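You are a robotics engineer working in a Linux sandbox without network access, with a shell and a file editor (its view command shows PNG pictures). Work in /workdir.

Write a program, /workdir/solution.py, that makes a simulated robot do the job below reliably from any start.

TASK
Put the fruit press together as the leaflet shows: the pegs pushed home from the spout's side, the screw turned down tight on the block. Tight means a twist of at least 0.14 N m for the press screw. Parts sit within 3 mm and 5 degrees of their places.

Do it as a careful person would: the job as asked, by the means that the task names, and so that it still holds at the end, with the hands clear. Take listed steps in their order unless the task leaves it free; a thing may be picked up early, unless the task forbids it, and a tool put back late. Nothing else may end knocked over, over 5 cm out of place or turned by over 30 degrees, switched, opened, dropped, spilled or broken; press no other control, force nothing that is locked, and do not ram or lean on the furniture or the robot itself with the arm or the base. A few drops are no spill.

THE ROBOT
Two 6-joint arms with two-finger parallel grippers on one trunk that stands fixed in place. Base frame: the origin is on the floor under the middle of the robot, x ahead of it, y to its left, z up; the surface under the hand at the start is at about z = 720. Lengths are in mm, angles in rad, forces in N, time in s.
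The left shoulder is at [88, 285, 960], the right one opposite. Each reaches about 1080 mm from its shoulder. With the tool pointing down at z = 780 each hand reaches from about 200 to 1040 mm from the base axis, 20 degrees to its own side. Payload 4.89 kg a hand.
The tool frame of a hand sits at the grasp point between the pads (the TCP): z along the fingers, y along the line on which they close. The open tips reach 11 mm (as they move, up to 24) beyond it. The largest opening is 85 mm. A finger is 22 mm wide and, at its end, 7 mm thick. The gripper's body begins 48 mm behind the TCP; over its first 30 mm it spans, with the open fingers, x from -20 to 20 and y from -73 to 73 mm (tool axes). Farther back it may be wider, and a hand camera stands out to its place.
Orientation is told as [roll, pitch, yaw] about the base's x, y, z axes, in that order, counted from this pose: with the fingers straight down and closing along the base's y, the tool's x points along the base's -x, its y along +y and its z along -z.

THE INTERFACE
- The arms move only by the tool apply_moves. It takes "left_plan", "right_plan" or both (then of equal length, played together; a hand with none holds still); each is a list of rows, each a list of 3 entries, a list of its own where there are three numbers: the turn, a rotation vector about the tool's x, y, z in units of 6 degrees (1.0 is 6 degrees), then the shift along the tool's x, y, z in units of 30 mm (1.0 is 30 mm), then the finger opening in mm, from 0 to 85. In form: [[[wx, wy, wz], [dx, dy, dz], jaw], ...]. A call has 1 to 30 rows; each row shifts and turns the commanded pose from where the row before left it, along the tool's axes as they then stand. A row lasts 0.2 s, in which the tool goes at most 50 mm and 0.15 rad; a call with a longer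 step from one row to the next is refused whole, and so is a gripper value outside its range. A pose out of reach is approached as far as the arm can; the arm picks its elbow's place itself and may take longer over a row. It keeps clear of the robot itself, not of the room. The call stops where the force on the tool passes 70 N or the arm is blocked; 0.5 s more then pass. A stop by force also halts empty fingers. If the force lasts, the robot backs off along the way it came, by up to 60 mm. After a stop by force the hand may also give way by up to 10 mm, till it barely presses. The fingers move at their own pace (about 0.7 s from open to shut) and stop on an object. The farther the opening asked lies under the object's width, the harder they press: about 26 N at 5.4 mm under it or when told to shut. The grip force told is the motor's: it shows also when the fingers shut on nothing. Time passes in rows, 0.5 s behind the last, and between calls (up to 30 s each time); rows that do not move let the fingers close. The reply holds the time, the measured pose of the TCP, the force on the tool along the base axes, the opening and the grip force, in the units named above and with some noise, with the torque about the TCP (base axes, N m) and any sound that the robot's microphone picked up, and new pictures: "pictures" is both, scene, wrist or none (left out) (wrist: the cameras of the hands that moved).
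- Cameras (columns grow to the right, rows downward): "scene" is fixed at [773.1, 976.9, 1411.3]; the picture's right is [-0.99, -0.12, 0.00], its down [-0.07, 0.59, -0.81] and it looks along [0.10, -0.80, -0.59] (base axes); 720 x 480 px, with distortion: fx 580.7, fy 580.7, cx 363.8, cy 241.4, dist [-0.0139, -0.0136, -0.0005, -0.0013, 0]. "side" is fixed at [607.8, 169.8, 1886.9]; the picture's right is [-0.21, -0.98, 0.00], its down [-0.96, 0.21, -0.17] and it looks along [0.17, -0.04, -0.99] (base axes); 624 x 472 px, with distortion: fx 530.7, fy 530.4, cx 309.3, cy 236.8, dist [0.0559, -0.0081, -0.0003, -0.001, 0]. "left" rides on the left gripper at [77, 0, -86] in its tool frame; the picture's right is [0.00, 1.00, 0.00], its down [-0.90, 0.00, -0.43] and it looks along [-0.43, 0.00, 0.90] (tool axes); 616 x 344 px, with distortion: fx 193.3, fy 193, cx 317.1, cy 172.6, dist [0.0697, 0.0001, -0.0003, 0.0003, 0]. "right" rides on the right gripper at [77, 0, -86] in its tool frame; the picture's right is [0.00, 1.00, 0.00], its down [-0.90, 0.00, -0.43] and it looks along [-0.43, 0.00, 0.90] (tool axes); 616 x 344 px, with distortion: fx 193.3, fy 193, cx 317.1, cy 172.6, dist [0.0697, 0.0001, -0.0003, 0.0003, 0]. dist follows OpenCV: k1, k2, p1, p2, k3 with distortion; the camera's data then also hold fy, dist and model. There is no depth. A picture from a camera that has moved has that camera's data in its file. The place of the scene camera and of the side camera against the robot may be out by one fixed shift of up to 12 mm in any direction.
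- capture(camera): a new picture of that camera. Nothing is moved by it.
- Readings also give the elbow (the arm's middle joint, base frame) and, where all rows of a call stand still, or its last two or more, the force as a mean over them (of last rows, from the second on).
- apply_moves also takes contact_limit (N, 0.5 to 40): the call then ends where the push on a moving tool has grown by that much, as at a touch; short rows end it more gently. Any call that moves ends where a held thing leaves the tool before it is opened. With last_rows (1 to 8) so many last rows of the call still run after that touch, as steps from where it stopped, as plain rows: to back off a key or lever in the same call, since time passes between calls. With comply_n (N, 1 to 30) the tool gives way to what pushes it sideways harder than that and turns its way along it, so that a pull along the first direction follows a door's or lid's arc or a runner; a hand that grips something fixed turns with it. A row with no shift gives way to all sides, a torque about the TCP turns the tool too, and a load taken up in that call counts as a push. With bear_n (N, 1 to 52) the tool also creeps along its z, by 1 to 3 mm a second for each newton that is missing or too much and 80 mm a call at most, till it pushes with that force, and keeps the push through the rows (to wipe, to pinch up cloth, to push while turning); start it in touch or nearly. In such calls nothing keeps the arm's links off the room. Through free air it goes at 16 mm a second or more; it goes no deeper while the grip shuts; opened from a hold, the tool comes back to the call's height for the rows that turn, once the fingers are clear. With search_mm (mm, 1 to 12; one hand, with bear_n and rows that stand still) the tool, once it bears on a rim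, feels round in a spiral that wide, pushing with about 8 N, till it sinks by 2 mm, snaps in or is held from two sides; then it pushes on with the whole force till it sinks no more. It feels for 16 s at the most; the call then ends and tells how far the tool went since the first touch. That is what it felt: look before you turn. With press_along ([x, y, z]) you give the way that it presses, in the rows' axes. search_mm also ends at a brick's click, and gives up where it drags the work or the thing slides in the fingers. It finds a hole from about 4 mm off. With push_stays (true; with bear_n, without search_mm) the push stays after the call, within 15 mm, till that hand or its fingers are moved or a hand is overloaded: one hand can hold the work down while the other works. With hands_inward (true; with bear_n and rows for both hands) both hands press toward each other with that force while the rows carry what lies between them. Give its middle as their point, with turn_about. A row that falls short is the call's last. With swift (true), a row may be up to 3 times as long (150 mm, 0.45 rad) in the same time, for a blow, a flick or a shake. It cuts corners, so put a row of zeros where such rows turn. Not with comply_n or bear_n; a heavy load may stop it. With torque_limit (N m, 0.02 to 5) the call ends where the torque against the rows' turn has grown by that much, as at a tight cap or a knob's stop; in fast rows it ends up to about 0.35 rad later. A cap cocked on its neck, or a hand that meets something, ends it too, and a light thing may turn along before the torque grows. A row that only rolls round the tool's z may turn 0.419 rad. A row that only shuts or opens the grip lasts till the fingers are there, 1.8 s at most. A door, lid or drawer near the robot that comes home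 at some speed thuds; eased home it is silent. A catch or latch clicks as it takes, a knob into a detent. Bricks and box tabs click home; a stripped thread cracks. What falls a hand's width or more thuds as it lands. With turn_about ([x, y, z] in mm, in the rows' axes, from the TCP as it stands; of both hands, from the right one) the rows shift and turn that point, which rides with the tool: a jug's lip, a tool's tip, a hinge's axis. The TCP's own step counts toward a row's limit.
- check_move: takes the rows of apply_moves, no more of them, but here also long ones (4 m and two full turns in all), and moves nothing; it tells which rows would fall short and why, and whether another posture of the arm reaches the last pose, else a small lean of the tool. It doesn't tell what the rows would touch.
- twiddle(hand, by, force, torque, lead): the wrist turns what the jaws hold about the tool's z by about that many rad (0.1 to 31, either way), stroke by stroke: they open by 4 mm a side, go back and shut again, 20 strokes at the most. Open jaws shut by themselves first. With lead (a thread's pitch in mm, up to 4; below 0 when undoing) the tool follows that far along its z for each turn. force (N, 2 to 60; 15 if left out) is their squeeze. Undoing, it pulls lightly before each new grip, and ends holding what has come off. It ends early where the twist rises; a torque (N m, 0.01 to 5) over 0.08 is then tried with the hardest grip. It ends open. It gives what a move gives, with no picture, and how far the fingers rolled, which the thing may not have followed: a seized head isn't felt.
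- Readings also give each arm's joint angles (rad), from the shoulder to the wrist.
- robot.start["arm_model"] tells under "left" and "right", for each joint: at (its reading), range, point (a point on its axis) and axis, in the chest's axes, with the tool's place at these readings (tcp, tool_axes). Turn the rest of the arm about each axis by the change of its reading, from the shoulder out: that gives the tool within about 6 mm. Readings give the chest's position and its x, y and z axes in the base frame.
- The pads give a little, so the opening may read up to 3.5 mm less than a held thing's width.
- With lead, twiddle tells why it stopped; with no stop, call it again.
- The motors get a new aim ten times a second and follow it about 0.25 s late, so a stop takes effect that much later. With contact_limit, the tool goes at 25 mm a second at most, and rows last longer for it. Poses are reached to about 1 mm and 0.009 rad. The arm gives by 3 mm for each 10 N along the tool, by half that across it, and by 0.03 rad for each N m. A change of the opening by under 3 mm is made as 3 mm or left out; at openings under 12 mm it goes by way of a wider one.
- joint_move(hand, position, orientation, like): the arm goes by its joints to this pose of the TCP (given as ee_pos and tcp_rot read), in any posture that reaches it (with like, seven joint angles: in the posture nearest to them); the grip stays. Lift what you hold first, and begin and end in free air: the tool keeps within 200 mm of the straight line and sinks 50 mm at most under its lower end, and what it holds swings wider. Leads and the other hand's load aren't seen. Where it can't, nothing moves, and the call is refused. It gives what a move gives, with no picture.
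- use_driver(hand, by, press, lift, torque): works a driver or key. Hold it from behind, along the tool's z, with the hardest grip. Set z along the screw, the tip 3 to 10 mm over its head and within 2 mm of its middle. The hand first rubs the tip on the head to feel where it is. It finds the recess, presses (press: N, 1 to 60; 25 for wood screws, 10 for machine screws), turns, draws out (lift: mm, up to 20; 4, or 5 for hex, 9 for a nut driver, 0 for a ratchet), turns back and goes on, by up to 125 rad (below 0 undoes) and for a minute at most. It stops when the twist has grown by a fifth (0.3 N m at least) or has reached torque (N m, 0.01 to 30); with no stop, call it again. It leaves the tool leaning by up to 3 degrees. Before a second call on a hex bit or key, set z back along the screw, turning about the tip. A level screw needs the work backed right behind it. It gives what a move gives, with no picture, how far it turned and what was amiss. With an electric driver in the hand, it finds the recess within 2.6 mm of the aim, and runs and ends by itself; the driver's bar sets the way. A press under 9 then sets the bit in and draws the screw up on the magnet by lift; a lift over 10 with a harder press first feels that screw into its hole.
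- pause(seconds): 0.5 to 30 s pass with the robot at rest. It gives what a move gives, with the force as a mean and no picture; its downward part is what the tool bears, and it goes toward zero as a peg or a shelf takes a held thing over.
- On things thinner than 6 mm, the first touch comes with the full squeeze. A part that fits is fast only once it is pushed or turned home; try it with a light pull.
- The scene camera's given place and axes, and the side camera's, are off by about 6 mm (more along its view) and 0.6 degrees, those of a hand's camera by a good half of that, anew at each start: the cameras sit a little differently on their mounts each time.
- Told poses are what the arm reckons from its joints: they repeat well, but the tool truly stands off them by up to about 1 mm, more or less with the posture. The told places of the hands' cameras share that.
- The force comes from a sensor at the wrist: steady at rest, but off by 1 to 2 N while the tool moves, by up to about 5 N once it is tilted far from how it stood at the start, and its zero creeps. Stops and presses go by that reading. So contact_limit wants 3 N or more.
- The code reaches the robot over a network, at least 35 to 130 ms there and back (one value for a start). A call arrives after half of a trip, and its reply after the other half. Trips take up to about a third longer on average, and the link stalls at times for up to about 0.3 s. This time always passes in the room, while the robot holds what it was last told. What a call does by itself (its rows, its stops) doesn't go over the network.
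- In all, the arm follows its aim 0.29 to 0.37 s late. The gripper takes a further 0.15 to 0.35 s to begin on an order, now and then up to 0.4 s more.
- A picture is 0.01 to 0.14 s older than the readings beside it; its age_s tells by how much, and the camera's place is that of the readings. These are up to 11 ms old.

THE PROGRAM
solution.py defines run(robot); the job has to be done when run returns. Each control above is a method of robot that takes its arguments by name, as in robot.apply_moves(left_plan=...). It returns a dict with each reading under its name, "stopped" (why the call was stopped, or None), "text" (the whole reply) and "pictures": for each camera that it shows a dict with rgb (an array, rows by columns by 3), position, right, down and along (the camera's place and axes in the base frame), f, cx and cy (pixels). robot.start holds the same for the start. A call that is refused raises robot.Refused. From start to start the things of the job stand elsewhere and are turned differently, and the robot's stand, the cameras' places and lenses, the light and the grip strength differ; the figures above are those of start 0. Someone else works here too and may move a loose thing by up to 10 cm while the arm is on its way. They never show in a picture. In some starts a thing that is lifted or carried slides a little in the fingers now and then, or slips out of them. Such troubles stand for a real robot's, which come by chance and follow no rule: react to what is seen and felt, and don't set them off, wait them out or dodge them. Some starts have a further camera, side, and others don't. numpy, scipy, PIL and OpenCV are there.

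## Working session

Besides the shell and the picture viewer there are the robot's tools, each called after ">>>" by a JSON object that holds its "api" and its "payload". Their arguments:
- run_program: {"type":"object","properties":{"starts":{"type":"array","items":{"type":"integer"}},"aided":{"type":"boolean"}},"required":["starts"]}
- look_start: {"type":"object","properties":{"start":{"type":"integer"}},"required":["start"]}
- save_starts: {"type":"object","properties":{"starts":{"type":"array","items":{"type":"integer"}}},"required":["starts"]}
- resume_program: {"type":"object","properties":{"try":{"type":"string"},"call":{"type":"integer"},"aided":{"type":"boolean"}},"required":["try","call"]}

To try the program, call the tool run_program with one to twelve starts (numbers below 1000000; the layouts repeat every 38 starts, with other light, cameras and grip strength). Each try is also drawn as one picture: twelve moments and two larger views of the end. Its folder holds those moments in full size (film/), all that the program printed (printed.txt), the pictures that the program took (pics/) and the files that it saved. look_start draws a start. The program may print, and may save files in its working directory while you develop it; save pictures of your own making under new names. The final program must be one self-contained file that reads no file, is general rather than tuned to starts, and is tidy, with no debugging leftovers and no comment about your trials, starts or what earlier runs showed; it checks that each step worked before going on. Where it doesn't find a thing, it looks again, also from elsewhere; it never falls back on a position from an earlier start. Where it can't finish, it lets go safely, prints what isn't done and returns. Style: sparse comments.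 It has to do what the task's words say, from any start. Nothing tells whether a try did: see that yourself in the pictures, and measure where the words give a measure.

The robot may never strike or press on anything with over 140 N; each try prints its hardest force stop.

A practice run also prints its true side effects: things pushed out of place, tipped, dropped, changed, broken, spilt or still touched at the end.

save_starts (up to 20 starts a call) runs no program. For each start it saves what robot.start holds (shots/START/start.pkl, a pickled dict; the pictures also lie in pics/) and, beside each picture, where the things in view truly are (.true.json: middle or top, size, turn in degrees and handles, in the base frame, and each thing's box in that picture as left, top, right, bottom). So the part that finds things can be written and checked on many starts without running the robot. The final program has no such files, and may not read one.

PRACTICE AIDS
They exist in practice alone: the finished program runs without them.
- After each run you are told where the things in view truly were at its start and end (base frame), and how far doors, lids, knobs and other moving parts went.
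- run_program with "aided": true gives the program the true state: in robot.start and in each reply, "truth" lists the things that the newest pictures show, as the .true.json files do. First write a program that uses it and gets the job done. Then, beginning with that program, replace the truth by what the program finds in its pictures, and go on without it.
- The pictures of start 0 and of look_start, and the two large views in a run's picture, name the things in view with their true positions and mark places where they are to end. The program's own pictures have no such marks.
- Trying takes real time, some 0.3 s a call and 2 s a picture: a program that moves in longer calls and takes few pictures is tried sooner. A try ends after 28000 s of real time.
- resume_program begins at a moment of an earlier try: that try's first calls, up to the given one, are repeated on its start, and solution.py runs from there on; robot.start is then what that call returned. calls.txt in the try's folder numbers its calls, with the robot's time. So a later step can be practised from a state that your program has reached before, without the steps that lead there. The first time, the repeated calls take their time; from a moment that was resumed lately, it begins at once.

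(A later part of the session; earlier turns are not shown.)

```bash
cd /workdir && cat src/e_motion.py src/f_look.py src/g_plan.py
```

```text
# ---------------------------------------------------------------- moving

def pointing(yaw, lean=0.0):
    """The tool's axes: straight down with the camera behind, leant ahead, then turned by yaw."""
    return turn(Z * yaw) @ turn(-Y * lean) @ DOWN


class Rig:
    """The two arms in the world that they see."""

    def __init__(self, robot):
        self.robot, self.world = robot, World()
        self.left, self.right = self.arms = [Arm(robot, name) for name in HANDS]
        for arm in self.arms:
            arm.mount = inv(arm.pose) @ camera_pose(robot.start["pictures"][arm.name])

    def other(self, arm):
        return self.right if arm is self.left else self.left

    def note(self, reply):
        for arm in self.arms:
            arm.read(reply)
        return reply

    def play(self, plans, **options):
        """Runs {arm: poses} together. Returns why the call stopped early, if it did."""
        for first in range(0, max(map(len, plans.values())), 30):
            chunks = {arm: poses[first:first + 30] for arm, poses in plans.items()}
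            rows = {arm.name + "_plan": arm.rows(chunk, arm.jaw) for arm, chunk in chunks.items()}
            reply = self.note(self.robot.apply_moves(pictures="none", **rows, **options))
            stopped = reply["stopped"] or ("out of reach" if "out of reach" in reply["text"] else None)
            for arm, chunk in chunks.items():
                arm.aim = arm.pose if stopped else chunk[-1]
            if stopped:
                log("   stop:", stopped[:110])
                return stopped
        return None

    def check_grip(self, arm):
        part = arm.held
        if part and arm.width < arm.holding - 10.5 or part and arm.width < 1.5:
            arm.held = part.holder = part.pose = None
            raise Trouble(f"the {part.kind} slipped out of the {arm.name} hand")

    def line(self, arm, goal, step=30.0, **options):
        stopped = self.play({arm: straight(arm.aim, goal, step)}, **options)
        self.check_grip(arm)
        return stopped

    def move(self, arm, goal, step=30.0):
        """A straight move through free air."""
        if self.line(arm, goal, step) and gap(arm.pose, goal)[0] > 3:
            raise Trouble(f"the {arm.name} arm was stopped on its way")

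    def settle(self, arm, goal):
        """Like move, and takes out what error is left."""
        self.move(arm, goal)
        for _ in range(3):
            d, a = gap(arm.pose, goal)
            if d < 0.35 and a < rad(0.3):
                break
            arm.aim = arm.pose
            self.move(arm, goal)
        arm.aim = arm.pose

    def rest(self, seconds=0.5):
        self.note(self.robot.pause(seconds=seconds))

    def set_jaw(self, arm, opening):
        arm.jaw = float(np.clip(opening, 0, 85))
        self.play({arm: [arm.aim]})

    def see(self, arm):
        view = View(self.robot.capture(camera=arm.name)["pictures"][arm.name], arm, self.other(arm))
        arm.pose = view.tool
        if arm.held:
            arm.held.pose = arm.pose @ arm.held.grip
        return view

    def clearance(self, arm, poses, opening, load=None, ignore=(), alone=False):
        """For each pose, the room between the arm with its load (part, grip) and everything else."""
        balls = np.array([arm.balls(T, opening) for T in poses])
        if load:
            points = np.array([apply(T @ load[1], load[0].shape.points) for T in poses])
            balls = np.concatenate([balls, np.dstack([points, np.zeros(points.shape[:2])])], 1)
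        P, r, world = balls[..., :3], balls[..., 3], self.world
        room = P[..., 2] - world.z - r + 8 * (r == 0)
        room = np.minimum(room, np.maximum(lookup(world.fixture_gap, P), P[..., 2] - world.z - 280) - r)
        for part in world.known():
            if part not in ignore and part.holder is not arm and not (load and part is load[0]):
                room = np.minimum(room, part.distance(P) - r)
        if not alone:
            other = self.other(arm)
            theirs = other.balls(other.pose, other.width)
            theirs = theirs[theirs[:, 3] > 10]
            apart = cdist(P.reshape(-1, 3), theirs[:, :3]) - theirs[:, 3]
            room = np.minimum(room, apart.min(1).reshape(r.shape) - r - 20)
        return room.min(1)

    def raised(self, arm, T, height):
        """The pose at this height, drawn toward the shoulder as far as the reach demands."""
        inward = unit((arm.origin - T[:3, 3]) * (1, 1, 0))
        for back in range(0, 300, 12):
            up = shifted(T, Z * max(height - T[2, 3], 0) + inward * back)
            if arm.solve(up)[1] > 6:
                return up
        return T

    def leg(self, arm, A, B, way):
        """Dense poses from A to B, along a straight line, the long way round or by the joints."""
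        if way == "joints":
            a, b = arm.solve(A)[0], arm.solve(B)[0]
            n = 2 + int(max(np.abs(b - a) * (45, 45, 35, 16, 16, 16)))
            return [arm.chain(a + (b - a) * s)[0] for s in np.linspace(0, 1, n)[1:]]
        w = rotvec(B[:3, :3] @ A[:3, :3].T)
        if way == "round" and norm(w) > 1:
            w = w - unit(w) * 2 * np.pi
        n = 2 + int(max(gap(A, B)[0] / 18, norm(w) / 0.06))
        return [frame(A[:3, 3] * (1 - s) + B[:3, 3] * s, turn(w * s) @ A[:3, :3]) for s in np.linspace(0, 1, n)[1:]]

    def route(self, arm, goal, opening):
        start, load = arm.aim, (arm.held, arm.held.grip) if arm.held else None
        ends = self.clearance(arm, [start, goal], opening, load)
        level = arm.held is not None and arm.held.kind in ("base", "basket")
        top = max(start[2, 3], goal[2, 3])
        best = (-np.inf, None)
        for back, lift in itertools.product((0, 130, 260), (None, 0, 40, 80, 130, 190, 260)):
            corners = [start, goal]
            if lift is not None:
                corners[1:1] = ups = [self.raised(arm, T, top + lift) for T in corners]
                if back:
                    corners[2:2] = [shifted(T, unit((arm.origin - T[:3, 3]) * (1, 1, 0)) * back) for T in ups]
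            elif back:
                continue
            for way in ("line", "round") if level else ("line", "joints"):
                middle = len(corners) // 2 - 1
                legs = [self.leg(arm, A, B, way if k == middle else "line")
                        for k, (A, B) in enumerate(zip(corners, corners[1:]))]
                poses = [T for leg in legs for T in leg]
                q = np.array([arm.solve(T)[0] for T in [start] + poses])
                if np.abs(np.diff(q, axis=0)).max() > 0.3:
                    continue
                if min(map(arm.slack, poses)) < min(2, arm.slack(start) - 1, arm.slack(goal) - 1):
                    continue
                checked = poses[::2]
                away = np.array([[sum(gap(T, end) * np.array([1, 150])) for end in (start, goal)] for T in checked])
                wanted = np.minimum(22, (ends - 2 + 0.15 * away).min(1))
                spare = (self.clearance(arm, checked, opening, load) - wanted).min()
                if spare >= 0:
                    return legs
                best = max(best, (spare, legs), key=lambda entry: entry[0])
                break
        if best[0] < -12:
            raise Trouble(f"the {arm.name} arm has no free way")
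        return best[1]

    def travel(self, arm, goal, jaw=None):
        """Goes to the goal round whatever is in the way."""
        arm.aim = arm.pose
        if jaw is not None:
            arm.jaw = jaw
        step, twist = (24, 0.09) if arm.held else (44, 0.14)
        poses, last = [], arm.aim
        for leg in self.route(arm, goal, max(arm.width, arm.jaw)):
            if gap(last, leg[-1])[0] > 0.5 or len(leg) > 1:
                poses += thinned(last, leg, step, twist) + [leg[-1]]
                last = leg[-1]
        stopped = self.play({arm: poses or [goal]})
        self.check_grip(arm)
        if stopped and gap(arm.pose, goal)[0] > 3:
            raise Trouble(f"the {arm.name} arm was stopped on its way")

    def park(self, arm):
        home = frame((500, arm.side * 480, self.world.z + 290), pointing(0))
        if gap(arm.pose, home)[0] > 20:
            self.travel(arm, home)


# ---------------------------------------------------------------- finding the parts

# x, y (for the left arm), height over the table, yaw and lean in degrees.
STATIONS = [(620, 520, 200, 0, -15), (830, 520, 180, -80, -5), (840, 330, 170, 0, 15), (640, 280, 170, 85, 5),
            (630, 90, 190, 0, -15), (810, 130, 170, -75, 22), (820, 60, 170, 45, 15)]


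class Watcher(Rig):
    def tour(self):
        views = []
        for arm in self.arms:
            self.park(self.other(arm))
            for x, y, height, yaw, lean in STATIONS:
                for extra in (0, 60, 120, 180):
                    T = frame((x, y * arm.side, self.world.z + height), pointing(rad(yaw) * arm.side, rad(lean)))
                    T = self.raised(arm, T, T[2, 3] + extra)
                    if arm.slack(T) > 3 and self.clearance(arm, [T], 40)[0] > 25:
                        self.travel(arm, T, 40)
                        views.append(self.see(arm))
                        break
        return views

    def first_look(self, views):
        """Finds all parts; a rough first pass serves to learn how the cameras sit on their mounts."""
        world = self.world
        for tolerance, reaches in ((2.6, (7, 6, 5, 4, 3, 3, 2, 2)), (1.2, (3, 2, 2, 1.5))):
            for part in world.parts:
                part.pose = None
            world.map_table(views)
            world.detect(views, [p for p in world.parts if tolerance < 2 or p.kind != "screw"], tolerance)
            if world.known():
                world.fit(views, {p: world.freedom(p) for p in world.known()}, reaches, calibrate=True)
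        world.detect(views, [p for p in world.parts if p.pose is None])
        world.map_fixtures(views)


# ---------------------------------------------------------------- planning grips and places

Grip = collections.namedtuple("Grip", "tool width cost")
Plan = collections.namedtuple("Plan", "score arm grip goal")
# place() gives the frame in which the goals, and the shift from which they are entered, are told.
Seat = collections.namedtuple("Seat", "place goals entry")
ROUND = np.arange(0, 2 * np.pi - 0.01, rad(15))
APPROACH, SPARE_OPENING = 45.0, 18.0


def pinches(kind, up):
    """Where to pinch a part: point, closing axis, width, depth of the pads, leans and a cost."""
    leans = (0, -15, 15, -30, 30, -45, 45)
    if kind == "post":
        closing, width = (X, 26) if abs(up[0]) < 0.7 else (Y, 35)
        for z in (114, 98, 130, 75, 155):
            yield (0, 0, z), closing, width, 14, leans, abs(z - 114) / 6
    elif kind == "beam":
        for x in (0, -15, 15, -35, 35):
            yield (x, 0, 16), Y, 48, 12, leans, abs(x) / 2
    elif kind == "peg":
        yield (-17, 0, 0), unit(np.cross(up, X)), 17, 7, leans + (-22, 22), 0
    elif kind == "screw":
        yield (0, 0, KNOB), unit(np.cross(up, Z)), 54, 12, leans + (-55, 55), 0
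    else:
        for a in ROUND:
            radial = np.array([np.cos(a), np.sin(a), 0])
            if kind == "block" and a < np.pi:
                yield (0, 0, 34), radial, 34, 12, leans, 0
            elif kind == "basket":
                yield radial * 38.5 + Z * 71, radial, 7, 12, leans, 0
            elif kind == "base" and angle_between(radial, Y) > rad(25):
                yield radial * 51.7 + Z * 80, radial, 4, 10, leans, 0


def grips(part, pose, table):
    """Tool poses in the part's frame for taking it where it lies."""
    up = pose[2, :3]
    for point, closing, width, depth, leans, cost in pinches(part.kind, up):
        height = apply(pose, point)[2] - table
        for lean, across in itertools.product(rad(leans), (closing, -closing)):
            along = unit(np.cross(across, up))
            approach = np.sin(lean) * along - np.cos(lean) * np.cross(along, across)
            corner = 11 * abs(np.sin(lean))
            sink = min((depth - corner) / np.cos(lean), (height - 1.8 - corner) / np.cos(lean))
            axes = np.array([np.cross(across, approach), across, approach]).T
            tool = frame(point + approach * (sink - tip_reach(width)), axes)
            yield Grip(tool, width, cost + 12 * lean ** 2)


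def spot_on_table(pose):
    return Seat(lambda: pose, [np.eye(4)], pose[2, :3] * 25)


def backed(T, distance):
    return T @ frame((0, 0, -distance))


class Planner(Watcher):
    def merit(self, arm, poses, opening, part):
        """How comfortable a set of tool poses is; None if one is out of reach or touches something."""
        slack = min(map(arm.slack, poses))
        if slack < 4:
            return None
        room = self.clearance(arm, poses, opening, ignore=[part], alone=True).min()
        return None if room < 2.5 else min(slack, 30) / 3 + min(room, 14)

    def plan(self, part, seat, arms, pose=None, wish=None):
        """The best arm, grip and goal for taking the part to the seat, or None."""
        pose = part.pose if pose is None else pose
        picks = []
        for arm, grip in itertools.product(arms, grips(part, pose, self.world.z)):
            cost = grip.cost + (wish(grip) if wish else 0)
            T = pose @ grip.tool
            if cost < np.inf and arm.slack(T) > 4:
                balls = hand_balls(grip.width + int(SPARE_OPENING))
                balls = balls[balls[:, 3] > 0]
                if (part.shape.distance(apply(grip.tool, balls[:, :3])) - balls[:, 3]).min() > 3:
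                    merit = self.merit(arm, [T, backed(T, APPROACH), shifted(T, Z * 45)], grip.width + SPARE_OPENING, part)
                    if merit is not None:
                        picks.append((merit - cost, arm, grip))
        picks.sort(key=lambda pick: -pick[0])
        best, place = None, seat.place()
        entry = place[:3, :3] @ seat.entry
        for number, (score, arm, grip) in enumerate(picks):
            if best and (score + 24 < best.score or number > 60):
                break
            start = arm.solve(pose @ grip.tool)[0]
            for goal in seat.goals:
                T = place @ goal @ grip.tool
                effort = np.abs(arm.solve(T)[0] - start)[3:].sum()
                if best and score + 24 - effort < best.score:
                    continue
                merit = self.merit(arm, [T, shifted(T, entry), backed(T, 25)], grip.width + 8, part)
                if merit is not None and (not best or score + merit - effort > best.score):
                    best = Plan(score + merit - effort, arm, grip, goal)
        return best

    def free_spots(self, part, keep_out):
        """Poses on the table with room for the part and the fingers, the handiest first."""
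        world = self.world
        taken = ~world.table | keep_out | (world.fixture_gap < 30)
        for other in world.known():
            if other is not part:
                taken |= world.footprint(other, 6)
        room = ndimage.distance_transform_edt(~taken) * CELL
        cells = GRID[::8, ::8].reshape(-1, 2)
        cells = cells[(lookup(room, cells) > 25) & (norm(cells - (60, 0), axis=1) < 950)]
        here = part.middle()
        lying = shifted(part.pose, -here * (1, 1, 0) + Z * (world.z - apply(part.pose, part.shape.points)[:, 2].min()))
        spots = []
        for yaw in ROUND[::2] if part.shape.yaws else (0,):
            outline = apply(spin(Z, yaw) @ lying, part.shape.points)[:, :2]
            gaps = lookup(room, cells[:, None] + outline).min(1)
            for cell, width in zip(cells[gaps > 16], gaps[gaps > 16]):
                cost = norm(cell - here[:2]) + 30 * abs(wrap(yaw)) + 7 * max(36 - width, 0)
                spots.append((cost, flat(*cell, 0, yaw) @ lying))
        return spots
```

```bash
cd /workdir && cat src/h_hands.py src/i_job.py dev/t1.py dev/hooks.py dev/build.sh
```

```text
# ---------------------------------------------------------------- taking and putting

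class Handler(Planner):
    def __init__(self, robot):
        super().__init__(robot)
        self.base = self.world.parts[0]
        self.ceiling = np.full(GRID.shape[:2], 300.0)

    def press(self):
        return (self.base, *(p for p in self.world.known() if p.seat))

    def confirm(self, views, part):
        """Refines the place of a part on the table; fails if it is not where it was."""
        before = part.pose
        group = self.press() if part is self.base else (part,)
        self.world.fit(views, {group: self.world.freedom(part)})
        score, weight = self.world.quality(views, part)
        log("  confirm", part.kind, *gap(before, part.pose), score, weight)
        if score < 0.45:
            raise Trouble(f"the {part.kind} is not where it was")

    def feel(self, arm, goal, force, step=2.0):
        """Goes toward the goal until something is touched; returns the way that is left."""
        self.line(arm, goal, step, contact_limit=force)
        arm.aim = arm.pose
        return gap(arm.pose, goal)[0]

    def take(self, part, plan):
        arm, grip = plan.arm, plan.grip
        log("take", part.kind, arm.name, plan.score, np.degrees(arm.solve(part.pose @ grip.tool)[0]))
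        self.park(self.other(arm))
        for _ in range(3):
            before = part.pose
            self.travel(arm, backed(part.pose @ grip.tool, APPROACH), grip.width + SPARE_OPENING)
            self.confirm([self.see(arm)], part)
            if gap(before, part.pose)[0] < 4:
                break
        goal = part.pose @ grip.tool
        if self.feel(arm, backed(goal, 6), 8, 5) > 4 or self.feel(arm, goal, 6) > 3:
            self.move(arm, backed(goal, APPROACH))
            raise Trouble(f"the fingers met something above the {part.kind}")
        self.set_jaw(arm, 0)
        log("  closed", arm.width, arm.force, inv(goal)[:3] @ arm.pose[:, 3])
        if not max(grip.width - 7, 1.5) < arm.width < grip.width + 6:
            self.set_jaw(arm, grip.width + SPARE_OPENING)
            self.move(arm, backed(goal, APPROACH))
            raise Trouble(f"the {part.kind} was not caught")
        offset = apply(inv(goal), arm.pose[:3, 3]) * (1, 0, 1)
        arm.held, arm.holding, part.holder, part.grip = part, arm.width, arm, inv(grip.tool @ frame(offset))
        self.move(arm, shifted(arm.pose, Z * (14 if part is self.base else 30)), 10)
        log("  lifted", arm.width, arm.force, arm.torque)
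        self.look_at_load(arm)

    def look_at_load(self, arm, freedom=None):
        """Measures how the part sits in the fingers, and with the same picture any other parts."""
        part, view = arm.held, self.see(arm)
        before = part.pose
        self.world.fit([view], {part: IN_FINGERS, **(freedom or {})})
        score, weight = self.world.quality([view], part)
        part.grip = inv(arm.pose) @ part.pose
        log("  in hand", part.kind, (part.middle() - part.middle(before)) @ arm.pose[:3, :3],
            np.degrees(rotvec(part.pose[:3, :3] @ before[:3, :3].T) @ arm.pose[:3, :3]), score, weight)
        return view

    def line_up(self, arm, seat, goal, freedom):
        """Brings the held part in front of its seat, by sight."""
        def wanted():
            return seat.place() @ frame(seat.entry) @ goal

        part = arm.held
        self.travel(arm, shifted(wanted(), seat.place()[:3, :3] @ unit(seat.entry) * 8) @ inv(part.grip))
        for number in range(5):
            before = wanted()
            view = self.look_at_load(arm, freedom())
            d, a = gap(part.pose, wanted())
            log("  line up", (wanted() - before)[:3, 3], d, np.degrees(a), self.world.quality([view], self.base))
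            if d < 0.9 and a < rad(0.8):
                break
            self.settle(arm, wanted() @ inv(part.grip))

    def let_go(self, arm, way=None):
        part = arm.held
        arm.held = part.holder = None
        arm.aim = arm.pose
        self.set_jaw(arm, arm.width + 12)
        self.move(arm, backed(arm.pose, 35) if way is None else shifted(arm.pose, way), 15)

    def put_down(self, arm, pose):
        part = arm.held
        self.travel(arm, shifted(pose, Z * 16) @ inv(part.grip))
        self.look_at_load(arm)
        self.settle(arm, shifted(pose, Z * 7) @ inv(part.grip))
        left = self.feel(arm, shifted(pose, Z * -5) @ inv(part.grip), 4, 1.2)
        log("  down", left, arm.force)
        part.pose = shifted(part.pose, Z * (pose[2, 3] - part.pose[2, 3]))
        self.let_go(arm)
        part.pose = self.world.rested(part)
        self.confirm([self.see(arm)], part)

    def move_aside(self, part, usable):
        """Puts the part on a free spot of the table from which usable(pose) holds."""
        top = apply(part.pose, part.shape.points)[:, 2].max() - self.world.z
        spots = self.free_spots(part, self.ceiling < top + 5)
        for pose in self.spread(part, spots):
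            if usable(pose):
                plan = self.plan(part, spot_on_table(pose), self.arms)
                if plan:
                    log("aside", part.kind, part.middle(), part.middle(pose))
                    self.take(part, plan)
                    return self.put_down(plan.arm, pose)
        raise Trouble(f"there is no way to take the {part.kind}")

    def spread(self, part, spots, count=40):
        """The cheapest spots, leaving out those much like an earlier one."""
        tried = []
        for _, pose in sorted(spots, key=lambda spot: spot[0]):
            if all(norm(part.middle(pose) - part.middle(T)) > 70 or gap(pose, T)[1] > 0.9 for T in tried):
                tried.append(pose)
                yield pose
                if len(tried) == count:
                    return

    def fetch(self, part, seat, arms, wish=None):
        """Takes the part in a grip that suits the seat, if need be by way of a handier spot."""
        plan = self.plan(part, seat, arms, wish=wish)
        if plan is None:
            self.move_aside(part, lambda pose: self.plan(part, seat, arms, pose, wish))
            plan = self.plan(part, seat, arms, wish=wish)
        if plan is None:
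            raise Trouble(f"there is no grip for the {part.kind}")
        self.take(part, plan)
        return plan.arm, plan.goal


# ---------------------------------------------------------------- the job

ENDS = (POST_X, -POST_X)
HALF_TURNS = [np.eye(4), spin(Z, np.pi)]
ANY_TURN = [spin(Z, a) for a in ROUND]
PEG_TURNS = [spin(Z, -np.pi / 2) @ spin(X, rad(a)) for a in (0, -15, 15)]


MOVING_COST = {"peg": 1.0, "stand": 20.0}


def backing(x, height, lean):
    """The tool pose, in the base's frame, with the finger tips just behind the wood."""
    return frame((x, -SIDE_Y - 1, height), pointing(np.pi / 2, rad(lean))) @ frame((11, 0, -tip_reach(20)))


@functools.lru_cache(None)
def low_balls():
    """The parts of the two hands that come near the table while the lower pegs go in."""
    balls = hand_balls(20)
    balls = balls[balls[:, 3] > 20]
    poses = [shifted(backing(x, 35, 27), Y * y) for x in ENDS for y in (0, -20)]
    poses += [frame((x, y, 52), pointing(-np.pi / 2, rad(25))) for x in ENDS for y in (50, 85, 120)]
    balls = np.vstack([np.c_[apply(T, balls[:, :3]), balls[:, 3]] for T in poses])
    return balls[balls[:, 2] - balls[:, 3] < 100]


def peg_wish(grip):
    """The hand leans toward the tip with its camera behind, so that it sees the hole."""
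    lean = np.degrees(np.arcsin(grip.tool[0, 2]))
    return abs(lean - 22) / 2 if 10 < lean < 35 and grip.tool[0, 0] < 0 else np.inf


class Job(Handler):
    def __init__(self, robot):
        super().__init__(robot)
        self.site = None

    def parts(self, kind):
        return [p for p in self.world.parts if p.kind == kind]

    def seated(self, name):
        return next((p for p in self.world.parts if p.seat == name), None)

    def post_seat(self, x):
        return Seat(lambda: self.base.pose @ frame((x, 0, POST_FOOT)), HALF_TURNS, Z * 43)

    def peg_seat(self, x, high):
        def place():
            post = self.seated(("post", x))
            if high and post:
                return post.pose @ frame((0, SIDE_Y, HIGH_HOLE))
            return self.base.pose @ frame((x, SIDE_Y, POST_FOOT + (HIGH_HOLE if high else LOW_HOLE)))
        return Seat(place, PEG_TURNS, Y * (PEG_SHAFT + 5))

    def headroom(self, site, P):
        """How tall a thing may be at these points without hindering the work at this site."""
        P = apply(inv(site), np.concatenate([P[..., :2], np.full_like(P[..., :1], site[2, 3])], -1))[..., :2]
        room = np.where((np.abs(P) < (140, 108)).all(-1), 0.0, 300.0)
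        for *centre, height, r in low_balls():
            room = np.where(norm(P - centre, axis=-1) < r + 12, np.minimum(room, height - r - 12), room)
        return room

    def reach_at(self, site):
        left = [frame((x, y, z), pointing(-np.pi / 2, rad(22))) for x in ENDS for y, z in ((110, 55), (48, 244))]
        left += [frame((x, 10, 185), pointing(-np.pi / 2, rad(65))) for x in ENDS] + [frame((0, 0, 285), pointing(0, rad(15)))]
        right = [frame((x, -40, z), pointing(np.pi / 2, rad(35))) for x in ENDS for z in (55, 235)]
        right += [frame((0, 0, 350), pointing(0))]
        return min(arm.slack(site @ T) for arm, poses in zip(self.arms, (left, right)) for T in poses)

    def in_the_way(self, site):
        loose = [(p, apply(p.pose, p.shape.points)) for p in self.world.known() if p is not self.base and not p.seat]
        return [p for p, P in loose if (self.headroom(site, P) < P[:, 2] - site[2, 3]).any()]

    def choose_site(self):
        """A place for the base, spout to the left, that both arms reach and where little is in the way."""
        world, options = self.world, []
        inland = ndimage.binary_erosion(world.table, iterations=7)
        for x, y, yaw in itertools.product(range(660, 800, 15), range(-130, 80, 20), rad((0, 10, 20))):
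            site = flat(x, y, world.z, yaw)
            feet = apply(site, [(a, b, 0) for a in (-67, 67) for b in (-80, 80)])
            corners = apply(site, [(a, b, 0) for a in (-140, 0, 140) for b in (-200, 0, 200)])
            reach = self.reach_at(site)
            if reach > 8 and lookup(inland, feet).all() and lookup(world.fixture_gap, corners).min() > 50:
                cost = sum(MOVING_COST.get(p.kind, 1.5) for p in self.in_the_way(site))
                options.append((cost - min(reach, 20) / 8, site))
        if not options:
            raise Trouble("there is no room to work")
        self.site = min(options, key=lambda option: option[0])[1]
        log("site", self.site[:3, 3], np.degrees(heading(self.site[:, 0])), *[p.kind for p in self.in_the_way(self.site)])

    def set_base(self):
        self.choose_site()
        self.ceiling = self.headroom(self.site, GRID)
        for part in self.in_the_way(self.site):
            if part.kind != "stand":
                self.move_aside(part, lambda pose: self.handy(part, pose))
        arm, _ = self.fetch(self.base, spot_on_table(self.site), self.arms)
        self.put_down(arm, self.site)

    def handy(self, part, pose):
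        """Whether the arm that will fit the part can take it well from there."""
        arm = self.left if part.kind in ("peg", "post", "beam") else self.right
        if part.kind == "peg":
            seat = Seat(lambda: self.site @ frame((0, 200, 235)), PEG_TURNS, Y * 10)
            return self.plan(part, seat, [arm], pose, peg_wish)
        return self.plan(part, spot_on_table(shifted(pose, Z * 50)), [arm], pose)

    def best_of(self, kind, seat, arms, wish=None):
        loose = [p for p in self.parts(kind) if not p.seat and p.pose is not None]
        if not loose:
            raise Trouble(f"a {kind} is missing")
        plans = [self.plan(p, seat, arms, wish=wish) for p in loose]
        return max(zip(loose, plans), key=lambda entry: entry[1].score if entry[1] else -np.inf)[0]

    def set_post(self, x):
        seat = self.post_seat(x)
        post = self.best_of("post", seat, self.arms)
        arm, goal = self.fetch(post, seat, self.arms)
        self.line_up(arm, seat, goal, lambda: {self.press(): STANDING})
        home = seat.place() @ goal @ inv(post.grip)
        for depth in (30, 15, 4, -3):
            left = self.feel(arm, shifted(home, Z * depth), 10)
            log("  post in", depth, left, arm.force, arm.torque, arm.pose[:3, 3] - home[:3, 3])
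        self.let_go(arm)
        post.seat = ("post", x)
        post.pose = seat.place()
        view = self.see(arm)
        self.world.fit([view], {self.press(): STANDING})
        self.world.fit([view], {post: ANY_WAY})
        E = inv(seat.place()) @ post.pose
        log("  post", E[:3, 3], np.degrees(rotvec(E[:3, :3])), self.world.quality([view], post))

    def back_up(self, x, height):
        """Sets the right hand's finger tips behind the wood, on both sides of where the peg comes out."""
        arm, away = self.right, self.base.pose[:3, 1] * -16
        poses = [self.base.pose @ backing(x, height, lean) for lean in (33, 27, 22, 42, 52)]
        merits = [self.merit(arm, [shifted(T, away)], 20, None) for T in poses]
        if all(merit is None for merit in merits):
            raise Trouble("there is no room to hold the press from behind")
        goal = poses[int(np.argmax([-1 if merit is None else merit // 4 for merit in merits]))]
        self.travel(arm, shifted(goal, away), 20)
        self.feel(arm, goal, 4)
        log("  backing", [m or -1 for m in merits], arm.force, arm.pose[:3, 3] - goal[:3, 3])
_lal=Job.look_at_load
def look_at_load(self,arm,freedom=None):
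    part=arm.held; g=part.grip
    v=_lal(self,arm,freedom)
    if part.kind not in('base',): part.grip=g; part.pose=arm.pose@g
    return v
Job.look_at_load=look_at_load
def peg_test(rig,x,high):
    L,R=rig.arms
    seat=rig.peg_seat(x,high)
    peg=rig.best_of('peg',seat,[L],peg_wish)
    arm,goal=rig.fetch(peg,seat,[L],peg_wish)
    rig.travel(L,seat.place()@frame(seat.entry*1.14)@goal@inv(peg.grip))
    rig.back_up(x,215 if high else 35)
    rig.line_up(L,seat,goal,lambda:{rig.press():STANDING})
    home=seat.place()@goal@inv(peg.grip); B=rig.base.pose[:3,:3]
    rig.rest(); f0=L.force.copy(); g0=R.force.copy(); hold=R.pose.copy()
    s=56.
    while s>-20:
        s-=(3 if s>45 else 10) if s>12 else 1.5
        err=(hold[:3,3]-R.pose[:3,3])@B[:,1]
        st=rig.play({L:[shifted(home,B[:,1]*s)],R:[shifted(R.aim,B[:,1]*max(err,0)*0.7)]})
        f=(L.force-f0)@B
        log('   s',s,(L.pose[:3,3]-home[:3,3])@B,f,(R.force-g0)@B,(R.pose[:3,3]-hold[:3,3])@B,L.width)
        if st or f[1]>(20 if s<15 else 12): break
    view=rig.look_at_load(L,{rig.press():STANDING})
    log('  peg at',(inv(seat.place())@peg.pose)[:3,3])
    for ds in (2,4,6,8,10,12,14,16,12,8):
        rig.play({L:[shifted(home,B[:,1]*(s+ds))]}); log('   pull',s+ds,(L.pose[:3,3]-home[:3,3])@B,(L.force-f0)@B)
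    rig.play({L:[L.pose],R:[R.pose]})
    rig.let_go(L); peg.seat=('peg',x,high)
    rig.move(R,shifted(R.pose,B[:,1]*-20))
    view=rig.see(L)
    rig.world.fit([view],{rig.press():STANDING}); rig.world.fit([view],{peg:ANY_WAY})
    log('  peg at',(inv(seat.place())@peg.pose)[:3,3],rig.world.quality([view],peg))
def drop_in(rig,kind,seat,depths,wish=None,force=8):
    part=rig.best_of(kind,seat,rig.arms,wish)
    arm,goal=rig.fetch(part,seat,rig.arms,wish)
    rig.line_up(arm,seat,goal,lambda:{rig.press():STANDING})
    home=seat.place()@goal@inv(part.grip)
    if kind=='beam':
        B=rig.base.pose[:3,:3]
        for d in ((0,50,0),(40,55,0)):
            rig.move(arm,shifted(home,B@d+Z*70)); rig.see(arm)
        rig.move(arm,shifted(home,Z*70)); good=[]
        for d in [(0,y) for y in (0,-1,1,-2,2,-3,3)]+[(x,0) for x in (-1,1,-2,2,-3,3)]:
            T=shifted(home,B@(*d,0)); rig.settle(arm,shifted(T,Z*61)); rig.rest(); f0,t0=arm.force,arm.torque; out=[]
            for h in (59,58,57,56,55,54,53,52,51):
                rig.play({arm:[shifted(T,Z*h)]})
                if arm.force[2]-f0[2]>2: break
            rig.rest(); log('  probe',d,h,(arm.pose[:3,3]-home[:3,3])@B,(arm.force-f0)@B,(arm.torque-t0)@B*10)
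            if h==51: good.append(d)
            rig.move(arm,shifted(T,Z*61))
        if good: home=shifted(home,B@(*np.mean(good,0),0))
        rig.settle(arm,shifted(home,Z*61))
    for depth in depths:
        left=rig.feel(arm,shifted(home,Z*depth),force,1.5)
        log('  in',kind,depth,left,arm.force,arm.torque,arm.pose[:3,3]-home[:3,3])
        if left>2: break
    rig.let_go(arm); part.seat=kind
    view=rig.see(arm)
    rig.world.fit([view],{rig.press():STANDING}); rig.world.fit([view],{part:ANY_WAY})
    E=inv(seat.place())@part.pose
    log('  at',kind,E[:3,3],np.degrees(E[:2,2]),rig.world.quality([view],part))
    return part
def screw_test(rig,beam):
    seat=Seat(lambda:beam.pose@frame((0,0,NUT_TOP-SCREW_TIP)),ANY_TURN,Z*30)
    screw=drop_in(rig,'screw',seat,(20,12,4,-4,-12),lambda g:0 if g.tool[2,2]<-0.75 else np.inf,5)
    R=rig.right; rig.park(rig.left)
    def over(roll,z):
        p=apply(beam.pose,(0,0,0)); p[2]=z
        T=frame(p,pointing(0)); return T@spin(Z,roll-R.solve(T)[0][5])
    z=apply(screw.pose,(0,0,KNOB))[2]+tip_reach(54)-9
    rig.travel(R,over(rad(-120),z+35),74); log('roll',np.degrees(R.solve(R.pose)[0]))
    v=rig.see(R); rig.world.fit([v],{rig.press():STANDING}); rig.world.fit([v],{screw:ANY_WAY})
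    E=inv(beam.pose)@screw.pose; log(' screw',E[:3,3],np.degrees(E[:2,2]),rig.world.quality([v],screw))
    z=apply(screw.pose,(0,0,KNOB))[2]+tip_reach(54)-9
    rig.feel(R,over(rad(-120),z),6)
    for n in range(12):
        rig.rest(); t0=R.torque[2]; f0=R.force.copy()
        rig.set_jaw(R,0); log(' grip',R.width,R.force-f0,R.torque[2]-t0)
        if R.width<30: raise Trouble('no knob')
        if n<2: rig.see(R)
        for k in range(4):
            rows=[[[0,0,1.25],[0,0,0],0]]*8
            r=rig.note(rig.robot.apply_moves(right_plan=rows,pictures='none',bear_n=4,torque_limit=0.3))
            log('  turn',n,k,np.degrees(R.solve(R.pose)[0][5]),R.pose[:3,3]-beam.pose[:3,3],R.force-f0,f'{R.torque[2]-t0:.3f}',R.width,r['stopped'] and r['stopped'][:150],r.get('sound'))
            if r['stopped']: break
        R.aim=R.pose
        if r['stopped']:
            rig.rest(); log('  rest',f'{R.torque[2]-t0:.3f}')
        rig.set_jaw(R,74)
        if r['stopped'] and n>1: break
        rig.play({R:straight(R.aim,R.aim@spin(Z,rad(-120)))}); rig.play({R:straight(R.aim,over(rad(-120),R.pose[2,3]))})
    rig.move(R,shifted(R.pose,Z*35)); rig.see(R); rig.park(R)
def run(robot):
    rig=Job(robot); record(rig)
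    note=rig.note
    def n2(r):
        if r.get('sound') or 'sound' in r['text'] or 'click' in r['text']: log('SOUND',[l for l in r['text'].split('\n') if 'sound' in l or 'click' in l])
        return note(r)
    rig.note=n2
    try:
        rig.first_look(rig.tour())
        rig.set_base()
        for x in ENDS: rig.set_post(x)
        for x in ENDS: peg_test(rig,x,0)
        B=lambda z:(lambda:rig.base.pose@frame((0,0,z)))
        basket=drop_in(rig,'basket',Seat(B(67),ANY_TURN,Z*30),(6,-4),force=4)
        drop_in(rig,'block',Seat(lambda:basket.pose@frame((0,0,PULP_TOP)),ANY_TURN,Z*32),(20,8,-4),force=4)
        beam=drop_in(rig,'beam',Seat(B(190),HALF_TURNS,Z*64),(55,50,40,25,10,-4),force=15)
        for x in ENDS: peg_test(rig,x,1)
        screw_test(rig,beam)
    except Trouble as e: log('TROUBLE',e)
    finally: dump(robot,rig)


import pickle, time
def log(*a):
    def f(x):
        if isinstance(x,(np.ndarray,tuple,list)) and len(x) and not isinstance(x[0],str): return '['+' '.join(f'{v:.1f}' if abs(v)>=1 else f'{v:.2f}' for v in np.ravel(x))+']'
        if isinstance(x,(float,np.floating)): return f'{x:.2f}'
        return str(x)
    print(*map(f,a), flush=True)
REC=[]
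def record(rig):
    robot=rig.robot
    class R:
        def __getattr__(s,k): return getattr(robot,k)
        def capture(s,camera):
            r=robot.capture(camera=camera); w=rig.world
            REC.append(dict(cam=camera,pic=r['pictures'][camera],arms={a.name:(a.pose,a.width,a.correction) for a in rig.arms},z=w.z,
                parts=[(p.pose,p.holder and p.holder.name,p.grip,p.seat) for p in w.parts],truth=r.get('truth')))
            print(f'  #{len(REC)-1}',end=''); return r
    rig.robot=R()
def dump(robot,rig):
    pickle.dump((robot.start,REC,rig.world.table,rig.world.ground),open('rec.pkl','wb'))
    print('.'*2700)
#!/bin/bash
# usage: build.sh [extra dev files...]
cd /workdir; cat src/[a-z]_*.py > dev/sol.py; cat dev/sol.py "$@" > solution.py; python3 -m py_compile solution.py
```

```bash
cd /workdir && cat dev/off.py dev/rec.py dev/zoom.py dev/t_plan.py dev/world0.py dev/td.py dev/lay.py; nproc; free -g
```

```text
"""offline helpers"""
import sys,pickle,time,types,json,glob
sys.path[:0]=['/workdir/dev','/workdir/src']
import numpy as np, cv2
import sol
from sol import *
from common import truth, load
def _log(*a): print(*[np.round(x,2) if isinstance(x,(np.ndarray,float)) else x for x in a],flush=True)
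sol.log=_log
def truth_pose(t):
    n=t['name'];c=np.array(t['centre']);y=rad(t['yaw'])
    if n=='press base': T=flat(*c[:2],720,y+np.pi); return 'base',T@frame((0,-1.5,0))
    if n=='press beam': return 'beam',flat(*c[:2],720,y)
    if n=='press post': return 'post',flat(c[0],c[1],737.5,y)@spin(X,-np.pi/2)@frame((0,0,-115))
    if n=='press peg': return 'peg',flat(c[0],c[1],728.3,y+np.pi/2)@frame((-9.5,0,0))
    if n=='slatted basket': return 'basket',flat(*c[:2],720,y)
    if n=='pressing block': return 'block',flat(*c[:2],720,y)
    if n=='screw block': return 'stand',flat(*c[:2],720,y)
    if n=='press screw': return 'screw',flat(c[0],c[1],737,y)@spin(Y,-rad(80))@frame((0,0,-59))
    return None,None
class FakeRobot:
    def __init__(s,start): s.start=start
def survey(f,cls=None):
    start,pics=pickle.load(open(f,'rb'))
    rig=(cls or Watcher)(FakeRobot(start)); views=[]
    for cam,pic,st in pics:
        for a in rig.arms: a.pose,a.width=st[a.name]
        arm=rig.left if cam=='left' else rig.right
        v=View(pic,arm,rig.other(arm)); v.rgb=pic['rgb']; views.append(v)
    return rig,views
def compare(world,s):
    T=[truth_pose(t) for t in truth(s%38)]; out=[]
    for p in world.parts:
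        if p.pose is None: out.append(f'{p.kind}:MISSING'); continue
        c=[(norm(p.middle()-p.middle(t)),t) for k,t in T if k==p.kind]
        if not c: out.append(f'{p.kind}:notruth'); continue
        d,t=min(c,key=lambda e:e[0])
        ax={'base':1,'beam':0,'post':2,'peg':0,'screw':2}.get(p.kind)
        a=0 if ax is None else np.degrees(angle_between(p.pose[:3,ax],t[:3,ax]))
        if p.kind=='beam': a=min(a,180-a)
        out.append(f'{p.kind}:{d:.1f}/{a:.0f}'+('!!!' if d>4 or a>5 else ''))
    return ' '.join(out)
def draw(world,v,sc=2,parts=None):
    im=cv2.resize(np.clip(v.image,0,255).astype(np.uint8)[:,:,::-1],None,fx=sc,fy=sc,interpolation=cv2.INTER_CUBIC)
    for p in parts or world.known():
        o=world.outline(v,p)
        if o is None: continue
        off,con=world.measure(v,p,o,3)
        for u,g,vg in zip(v.project(apply(p.pose,o[0])),(np.abs(off)<1.2)&(con>4),o[3]):
            cv2.circle(im,tuple(np.round((u+.5)*sc-.5).astype(int).tolist()),1,(255,255,0) if vg else (0,255,0) if g else (0,0,255),-1)
    return im
from off import *
class Rec:
    def __init__(s,run,cls=None):
        s.start,s.R,s.table,s.ground=pickle.load(open(f'/workdir/runs/{run}/rec.pkl','rb'))
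        s.rig=(cls or Job)(FakeRobot(s.start)); s.w=s.rig.world; s.w.table,s.w.ground=s.table,s.ground
    def at(s,k):
        e=s.R[k]; rig=s.rig; s.w.z=e['z']
        for a in rig.arms: a.pose,a.width,a.correction=e['arms'][a.name]; a.held=None
        arm=rig.left if e['cam']=='left' else rig.right
        v=View(e['pic'],arm,rig.other(arm)); arm.pose=v.tool
        for p,(pose,holder,grip,seat) in zip(s.w.parts,e['parts']):
            p.pose,p.grip,p.seat=pose,grip,seat; p.holder=None
            if holder:
                p.holder=rig.left if holder=='left' else rig.right; p.holder.held=p; p.pose=p.holder.pose@grip
        s.arm=arm; s.truth=e['truth']
        return v
NAMES={'base':'press base','beam':'press beam','post':'press post','peg':'press peg','basket':'slatted basket','block':'pressing block','stand':'screw block','screw':'press screw'}
def true_of(truth,p):
    th=truth['things'] if isinstance(truth,dict) else truth
    c=[t for t in th or [] if t['name']==NAMES[p.kind]]
    return min(c,key=lambda t:norm(np.array(t['centre'])-p.middle())) if c else None
if __name__=='__main__':
    r=Rec(sys.argv[1]); sc=float(sys.argv[2]); x0,y0,x1,y1=map(int,sys.argv[3].split(',')); cols=int(sys.argv[4]); ims=[]
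    for k in map(int,sys.argv[5:]):
        v=r.at(k); im=draw(r.w,v,sc)[int(y0*sc):int(y1*sc),int(x0*sc):int(x1*sc)].copy()
        cv2.putText(im,str(k),(3,16),0,0.6,(0,255,255),2); ims.append(im)
    while len(ims)%cols: ims.append(ims[0]*0)
    cv2.imwrite('/workdir/dev/v/a.png',np.vstack([np.hstack(ims[i:i+cols]) for i in range(0,len(ims),cols)]))
from rec import *
def zooms(run,kind,n,size=270,pad=1.15,held=False,plain=False,fit=True):
    r=Rec(run); c=[]
    for k in range(14,len(r.R)):
        v=r.at(k)
        for i,p in enumerate(r.w.parts):
            if p.kind==kind and p.pose is not None and not p.seat and bool(p.holder)==held and v.shows(v.project(p.middle()),3):
                c.append((norm(p.middle()-v.eye),k,i))
    ims=[]
    for d,k,i in sorted(c)[:n]:
        v=r.at(k); p=r.w.parts[i]
        if fit and not held: r.w.fit([v],{p:r.w.freedom(p)})
        uv=v.project(apply(p.pose,p.shape.points)); m=(uv.min(0)+uv.max(0))/2; h=np.ptp(uv,axis=0).max()/2*pad+4; sc=size/(2*h)
        M=np.array([[sc,0,size/2-m[0]*sc],[0,sc,size/2-m[1]*sc]])
        im=cv2.warpAffine(r.R[k]['pic']['rgb'][:,:,::-1],M,(size,size),flags=cv2.INTER_CUBIC); im=np.clip(im*1.5,0,255).astype(np.uint8)
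        o=r.w.outline(v,p)
        if o is not None and not plain:
            for u,vg in zip(v.project(apply(p.pose,o[0])),o[3]): cv2.circle(im,tuple(np.round(M@(*u,1)).astype(int).tolist()),1,(255,255,0) if vg else (0,255,0),-1)
        cv2.putText(im,str(k),(3,16),0,0.5,(0,255,255),1); ims.append(im)
    while len(ims)<n: ims.append(np.zeros((size,size,3),np.uint8))
    return np.hstack(ims)
if __name__=='__main__':
    cv2.imwrite('v/a.png',np.vstack([zooms('011_start5','peg',4,330),zooms('011_start6','peg',4,330),np.hstack([zooms('011_start5','screw',2,330),zooms('011_start6','screw',2,330)])]))
    r=Rec('011_start5'); r.at(100); t=r.truth; print(type(t), t.keys() if isinstance(t,dict) else '', [x for x in (t['things'] if isinstance(t,dict) else t) if 'screw' in x['name'] or 'base' in x['name']])
from world0 import *
out=[]
sol.log=lambda *a:None
class Dry(Job):
    def take(s,part,plan):
        arm=plan.arm; s.park(s.other(arm))
        s.travel(arm,backed(part.pose@plan.grip.tool,APPROACH),plan.grip.width+18)
        arm.held,part.holder,part.grip=part,arm,inv(plan.grip.tool)
        s.go(arm,shifted(part.pose@plan.grip.tool,Z*(14 if part is s.base else 30))); arm.width=arm.jaw=arm.holding=plan.grip.width
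        lean=np.degrees(np.arccos(-arm.pose[2,2]))
        out.append(f'{part.kind}:{arm.name[0]}{plan.score:.0f}/{lean:.0f}')
    def go(s,arm,T):
        arm.pose=arm.aim=T
        if arm.held: arm.held.pose=T@arm.held.grip
    def play(s,plans,**o):
        for a,p in plans.items(): s.go(a,p[-1]); a.width=a.jaw if not a.held else a.width; s.rows+=len(p)
    def drop(s,arm,pose):
        part=arm.held; s.go(arm,pose@inv(part.grip)); arm.held=part.holder=None; s.go(arm,backed(arm.pose,35))
    def put_down(s,arm,pose):
        s.travel(arm,shifted(pose,Z*16)@inv(arm.held.grip)); s.drop(arm,pose); out.append('(down)')
    def fit_part(s,kind,name,seat,arms,wish=None):
        part=s.best_of(kind,seat,arms,wish)
        arm,goal=s.fetch(part,seat,arms,wish)
        s.travel(arm,seat.place()@frame(seat.entry+unit(seat.entry)*8)@goal@inv(part.grip))
        s.drop(arm,seat.place()@goal); part.seat=name
        if kind=='post': part.pose=seat.place()
if __name__=='__main__':
  for n in map(int,sys.argv[1:]):
    rig,free,lf=truth_rig(n,Dry); out.clear(); rig.rows=0; t=time.process_time()
    B=lambda z:(lambda:rig.base.pose@frame((0,0,z)))
    try:
        rig.set_base()
        for x in ENDS: rig.fit_part('post',('post',x),rig.post_seat(x),rig.arms)
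        for x in ENDS: rig.fit_part('peg',('low',x),rig.peg_seat(x,0),[rig.left],peg_wish)
        rig.fit_part('basket','basket',Seat(B(67),ANY_TURN,Z*30),rig.arms)
        rig.fit_part('block','block',Seat(B(121),ANY_TURN,Z*34),rig.arms)
        rig.fit_part('beam','beam',Seat(B(190),HALF_TURNS,Z*64),rig.arms)
        for x in ENDS: rig.fit_part('peg',('high',x),rig.peg_seat(x,1),[rig.left],peg_wish)
        rig.fit_part('screw','screw',Seat(B(204),ANY_TURN,Z*30),rig.arms,lambda g:0 if g.tool[2,2]<-0.75 else np.inf)
        res='OK'
    except Trouble as e: res='FAIL '+str(e)
    print(n,res,[p.kind for p in free],np.round(rig.site[:2,3]) if rig.site is not None else '',f'{time.process_time()-t:.0f}s',rig.rows,' '.join(out).replace(' (down)','*'),flush=True)
from off import *
def truth_rig(s,cls):
    rig=cls(FakeRobot(load(s))); w=rig.world
    T=truth(s); free=list(w.parts)
    for t in T:
        k,P=truth_pose(t)
        if k:
            c=[p for p in free if p.kind==k]
            if c: c[0].pose=P; free.remove(c[0])
    st=[t for t in T if t['name']=='screw block'][0]
    yaw=rad(st['yaw']+90); d=np.array([np.cos(yaw),np.sin(yaw)]); n=np.array([-d[1],d[0]])
    rel=GRID-np.array(st['centre'][:2])
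    w.table=w.ground=(rel@d>-170)&(rel@d<500)&(rel@n>-280)&(rel@n<960)
    lf=[t for t in T if 'leaf' in t['name']]
    return rig,free,lf
from off import *
sol.log=lambda *a:None
for s in map(int,sys.argv[1:]):
    rig,views=survey(f'/workdir/runs/007_start{s}/survey.pkl')
    t=time.process_time()
    rig.first_look(views)
    w=rig.world
    print(s,round(time.process_time()-t,1),'z',round(w.z,2),compare(w,s))
    print('   q',' '.join(f'{w.quality(views,p)[0]:.2f}' for p in w.known()),np.round(rig.left.correction,1),np.round(rig.right.correction,1))
from off import *
S=list(map(int,sys.argv[1:]))
def plot(parts,label,sc=0.36,extra=None):
    im=np.full((int(800*sc),int(1300*sc),3),235,np.uint8)
    f=lambda P:np.stack([(650-P[...,1])*sc,(1250-P[...,0])*sc],-1)
    col=dict(base=(0,90,170),beam=(0,0,200),post=(0,140,0),basket=(160,0,160),stand=(120,120,120),block=(200,100,0),screw=(0,0,0),peg=(0,120,255))
    for k,T in parts:
        for s in SHAPES[k].body:
            P=np.vstack([p for p,_ in s.edges(None,6)])
            cv2.polylines(im,[cv2.convexHull(np.round(f(apply(T,P))*4).astype(np.int32))],True,col[k],1,cv2.LINE_AA,2)
    cv2.putText(im,label,(4,16),0,0.55,(0,0,0),1)
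    for x in (600,800,1000): cv2.line(im,(0,int((1250-x)*sc)),(6,int((1250-x)*sc)),(0,0,0))
    cv2.line(im,(int(650*sc),im.shape[0]-8),(int(650*sc),im.shape[0]),(0,0,0))
    cv2.rectangle(im,(0,0),im.shape[1::-1],(0,0,0))
    return im
if __name__=='__main__':
    ims=[plot([e for e in map(truth_pose,truth(s)) if e[0]],str(s)) for s in S]
    while len(ims)%3: ims.append(ims[0]*0)
    cv2.imwrite('v/a.png',np.vstack([np.hstack(ims[i:i+3]) for i in range(0,len(ims),3)]))
2
               total        used        free      shared  buff/cache   available
Mem:               3           0           3           0           0           3
Swap:              0           0           0
```

```bash
cd /workdir/dev && python3 lay.py 0 1 2 5 9 10 13 21 30 && ls ../runs/011_start5 ../runs/011_start5/film; cat common.py
```

```text
../runs/011_start5:
calls.txt
film
film.png
pics
printed.txt
rec.pkl
solution.py

../runs/011_start5/film:
00_0s.png
01_41s.png
02_105s.png
03_134s.png
04_200s.png
05_282s.png
06_390s.png
07_535s.png
08_731s.png
09_859s.png
10_1006s.png
11_1120s.png
import json,pickle,glob,numpy as np,cv2
def load(s):
    return pickle.load(open(f'/workdir/shots/{s}/start.pkl','rb'))
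def truth(s):
    out={}
    for c in ['side','scene','left','right']:
        try: t=json.load(open(f'/workdir/shots/{s}/pics/000_{c}.true.json'))
        except Exception: continue
        for th in t['things']:
            out[(th['name'],tuple(th['centre']))]=th
    return list(out.values())
```

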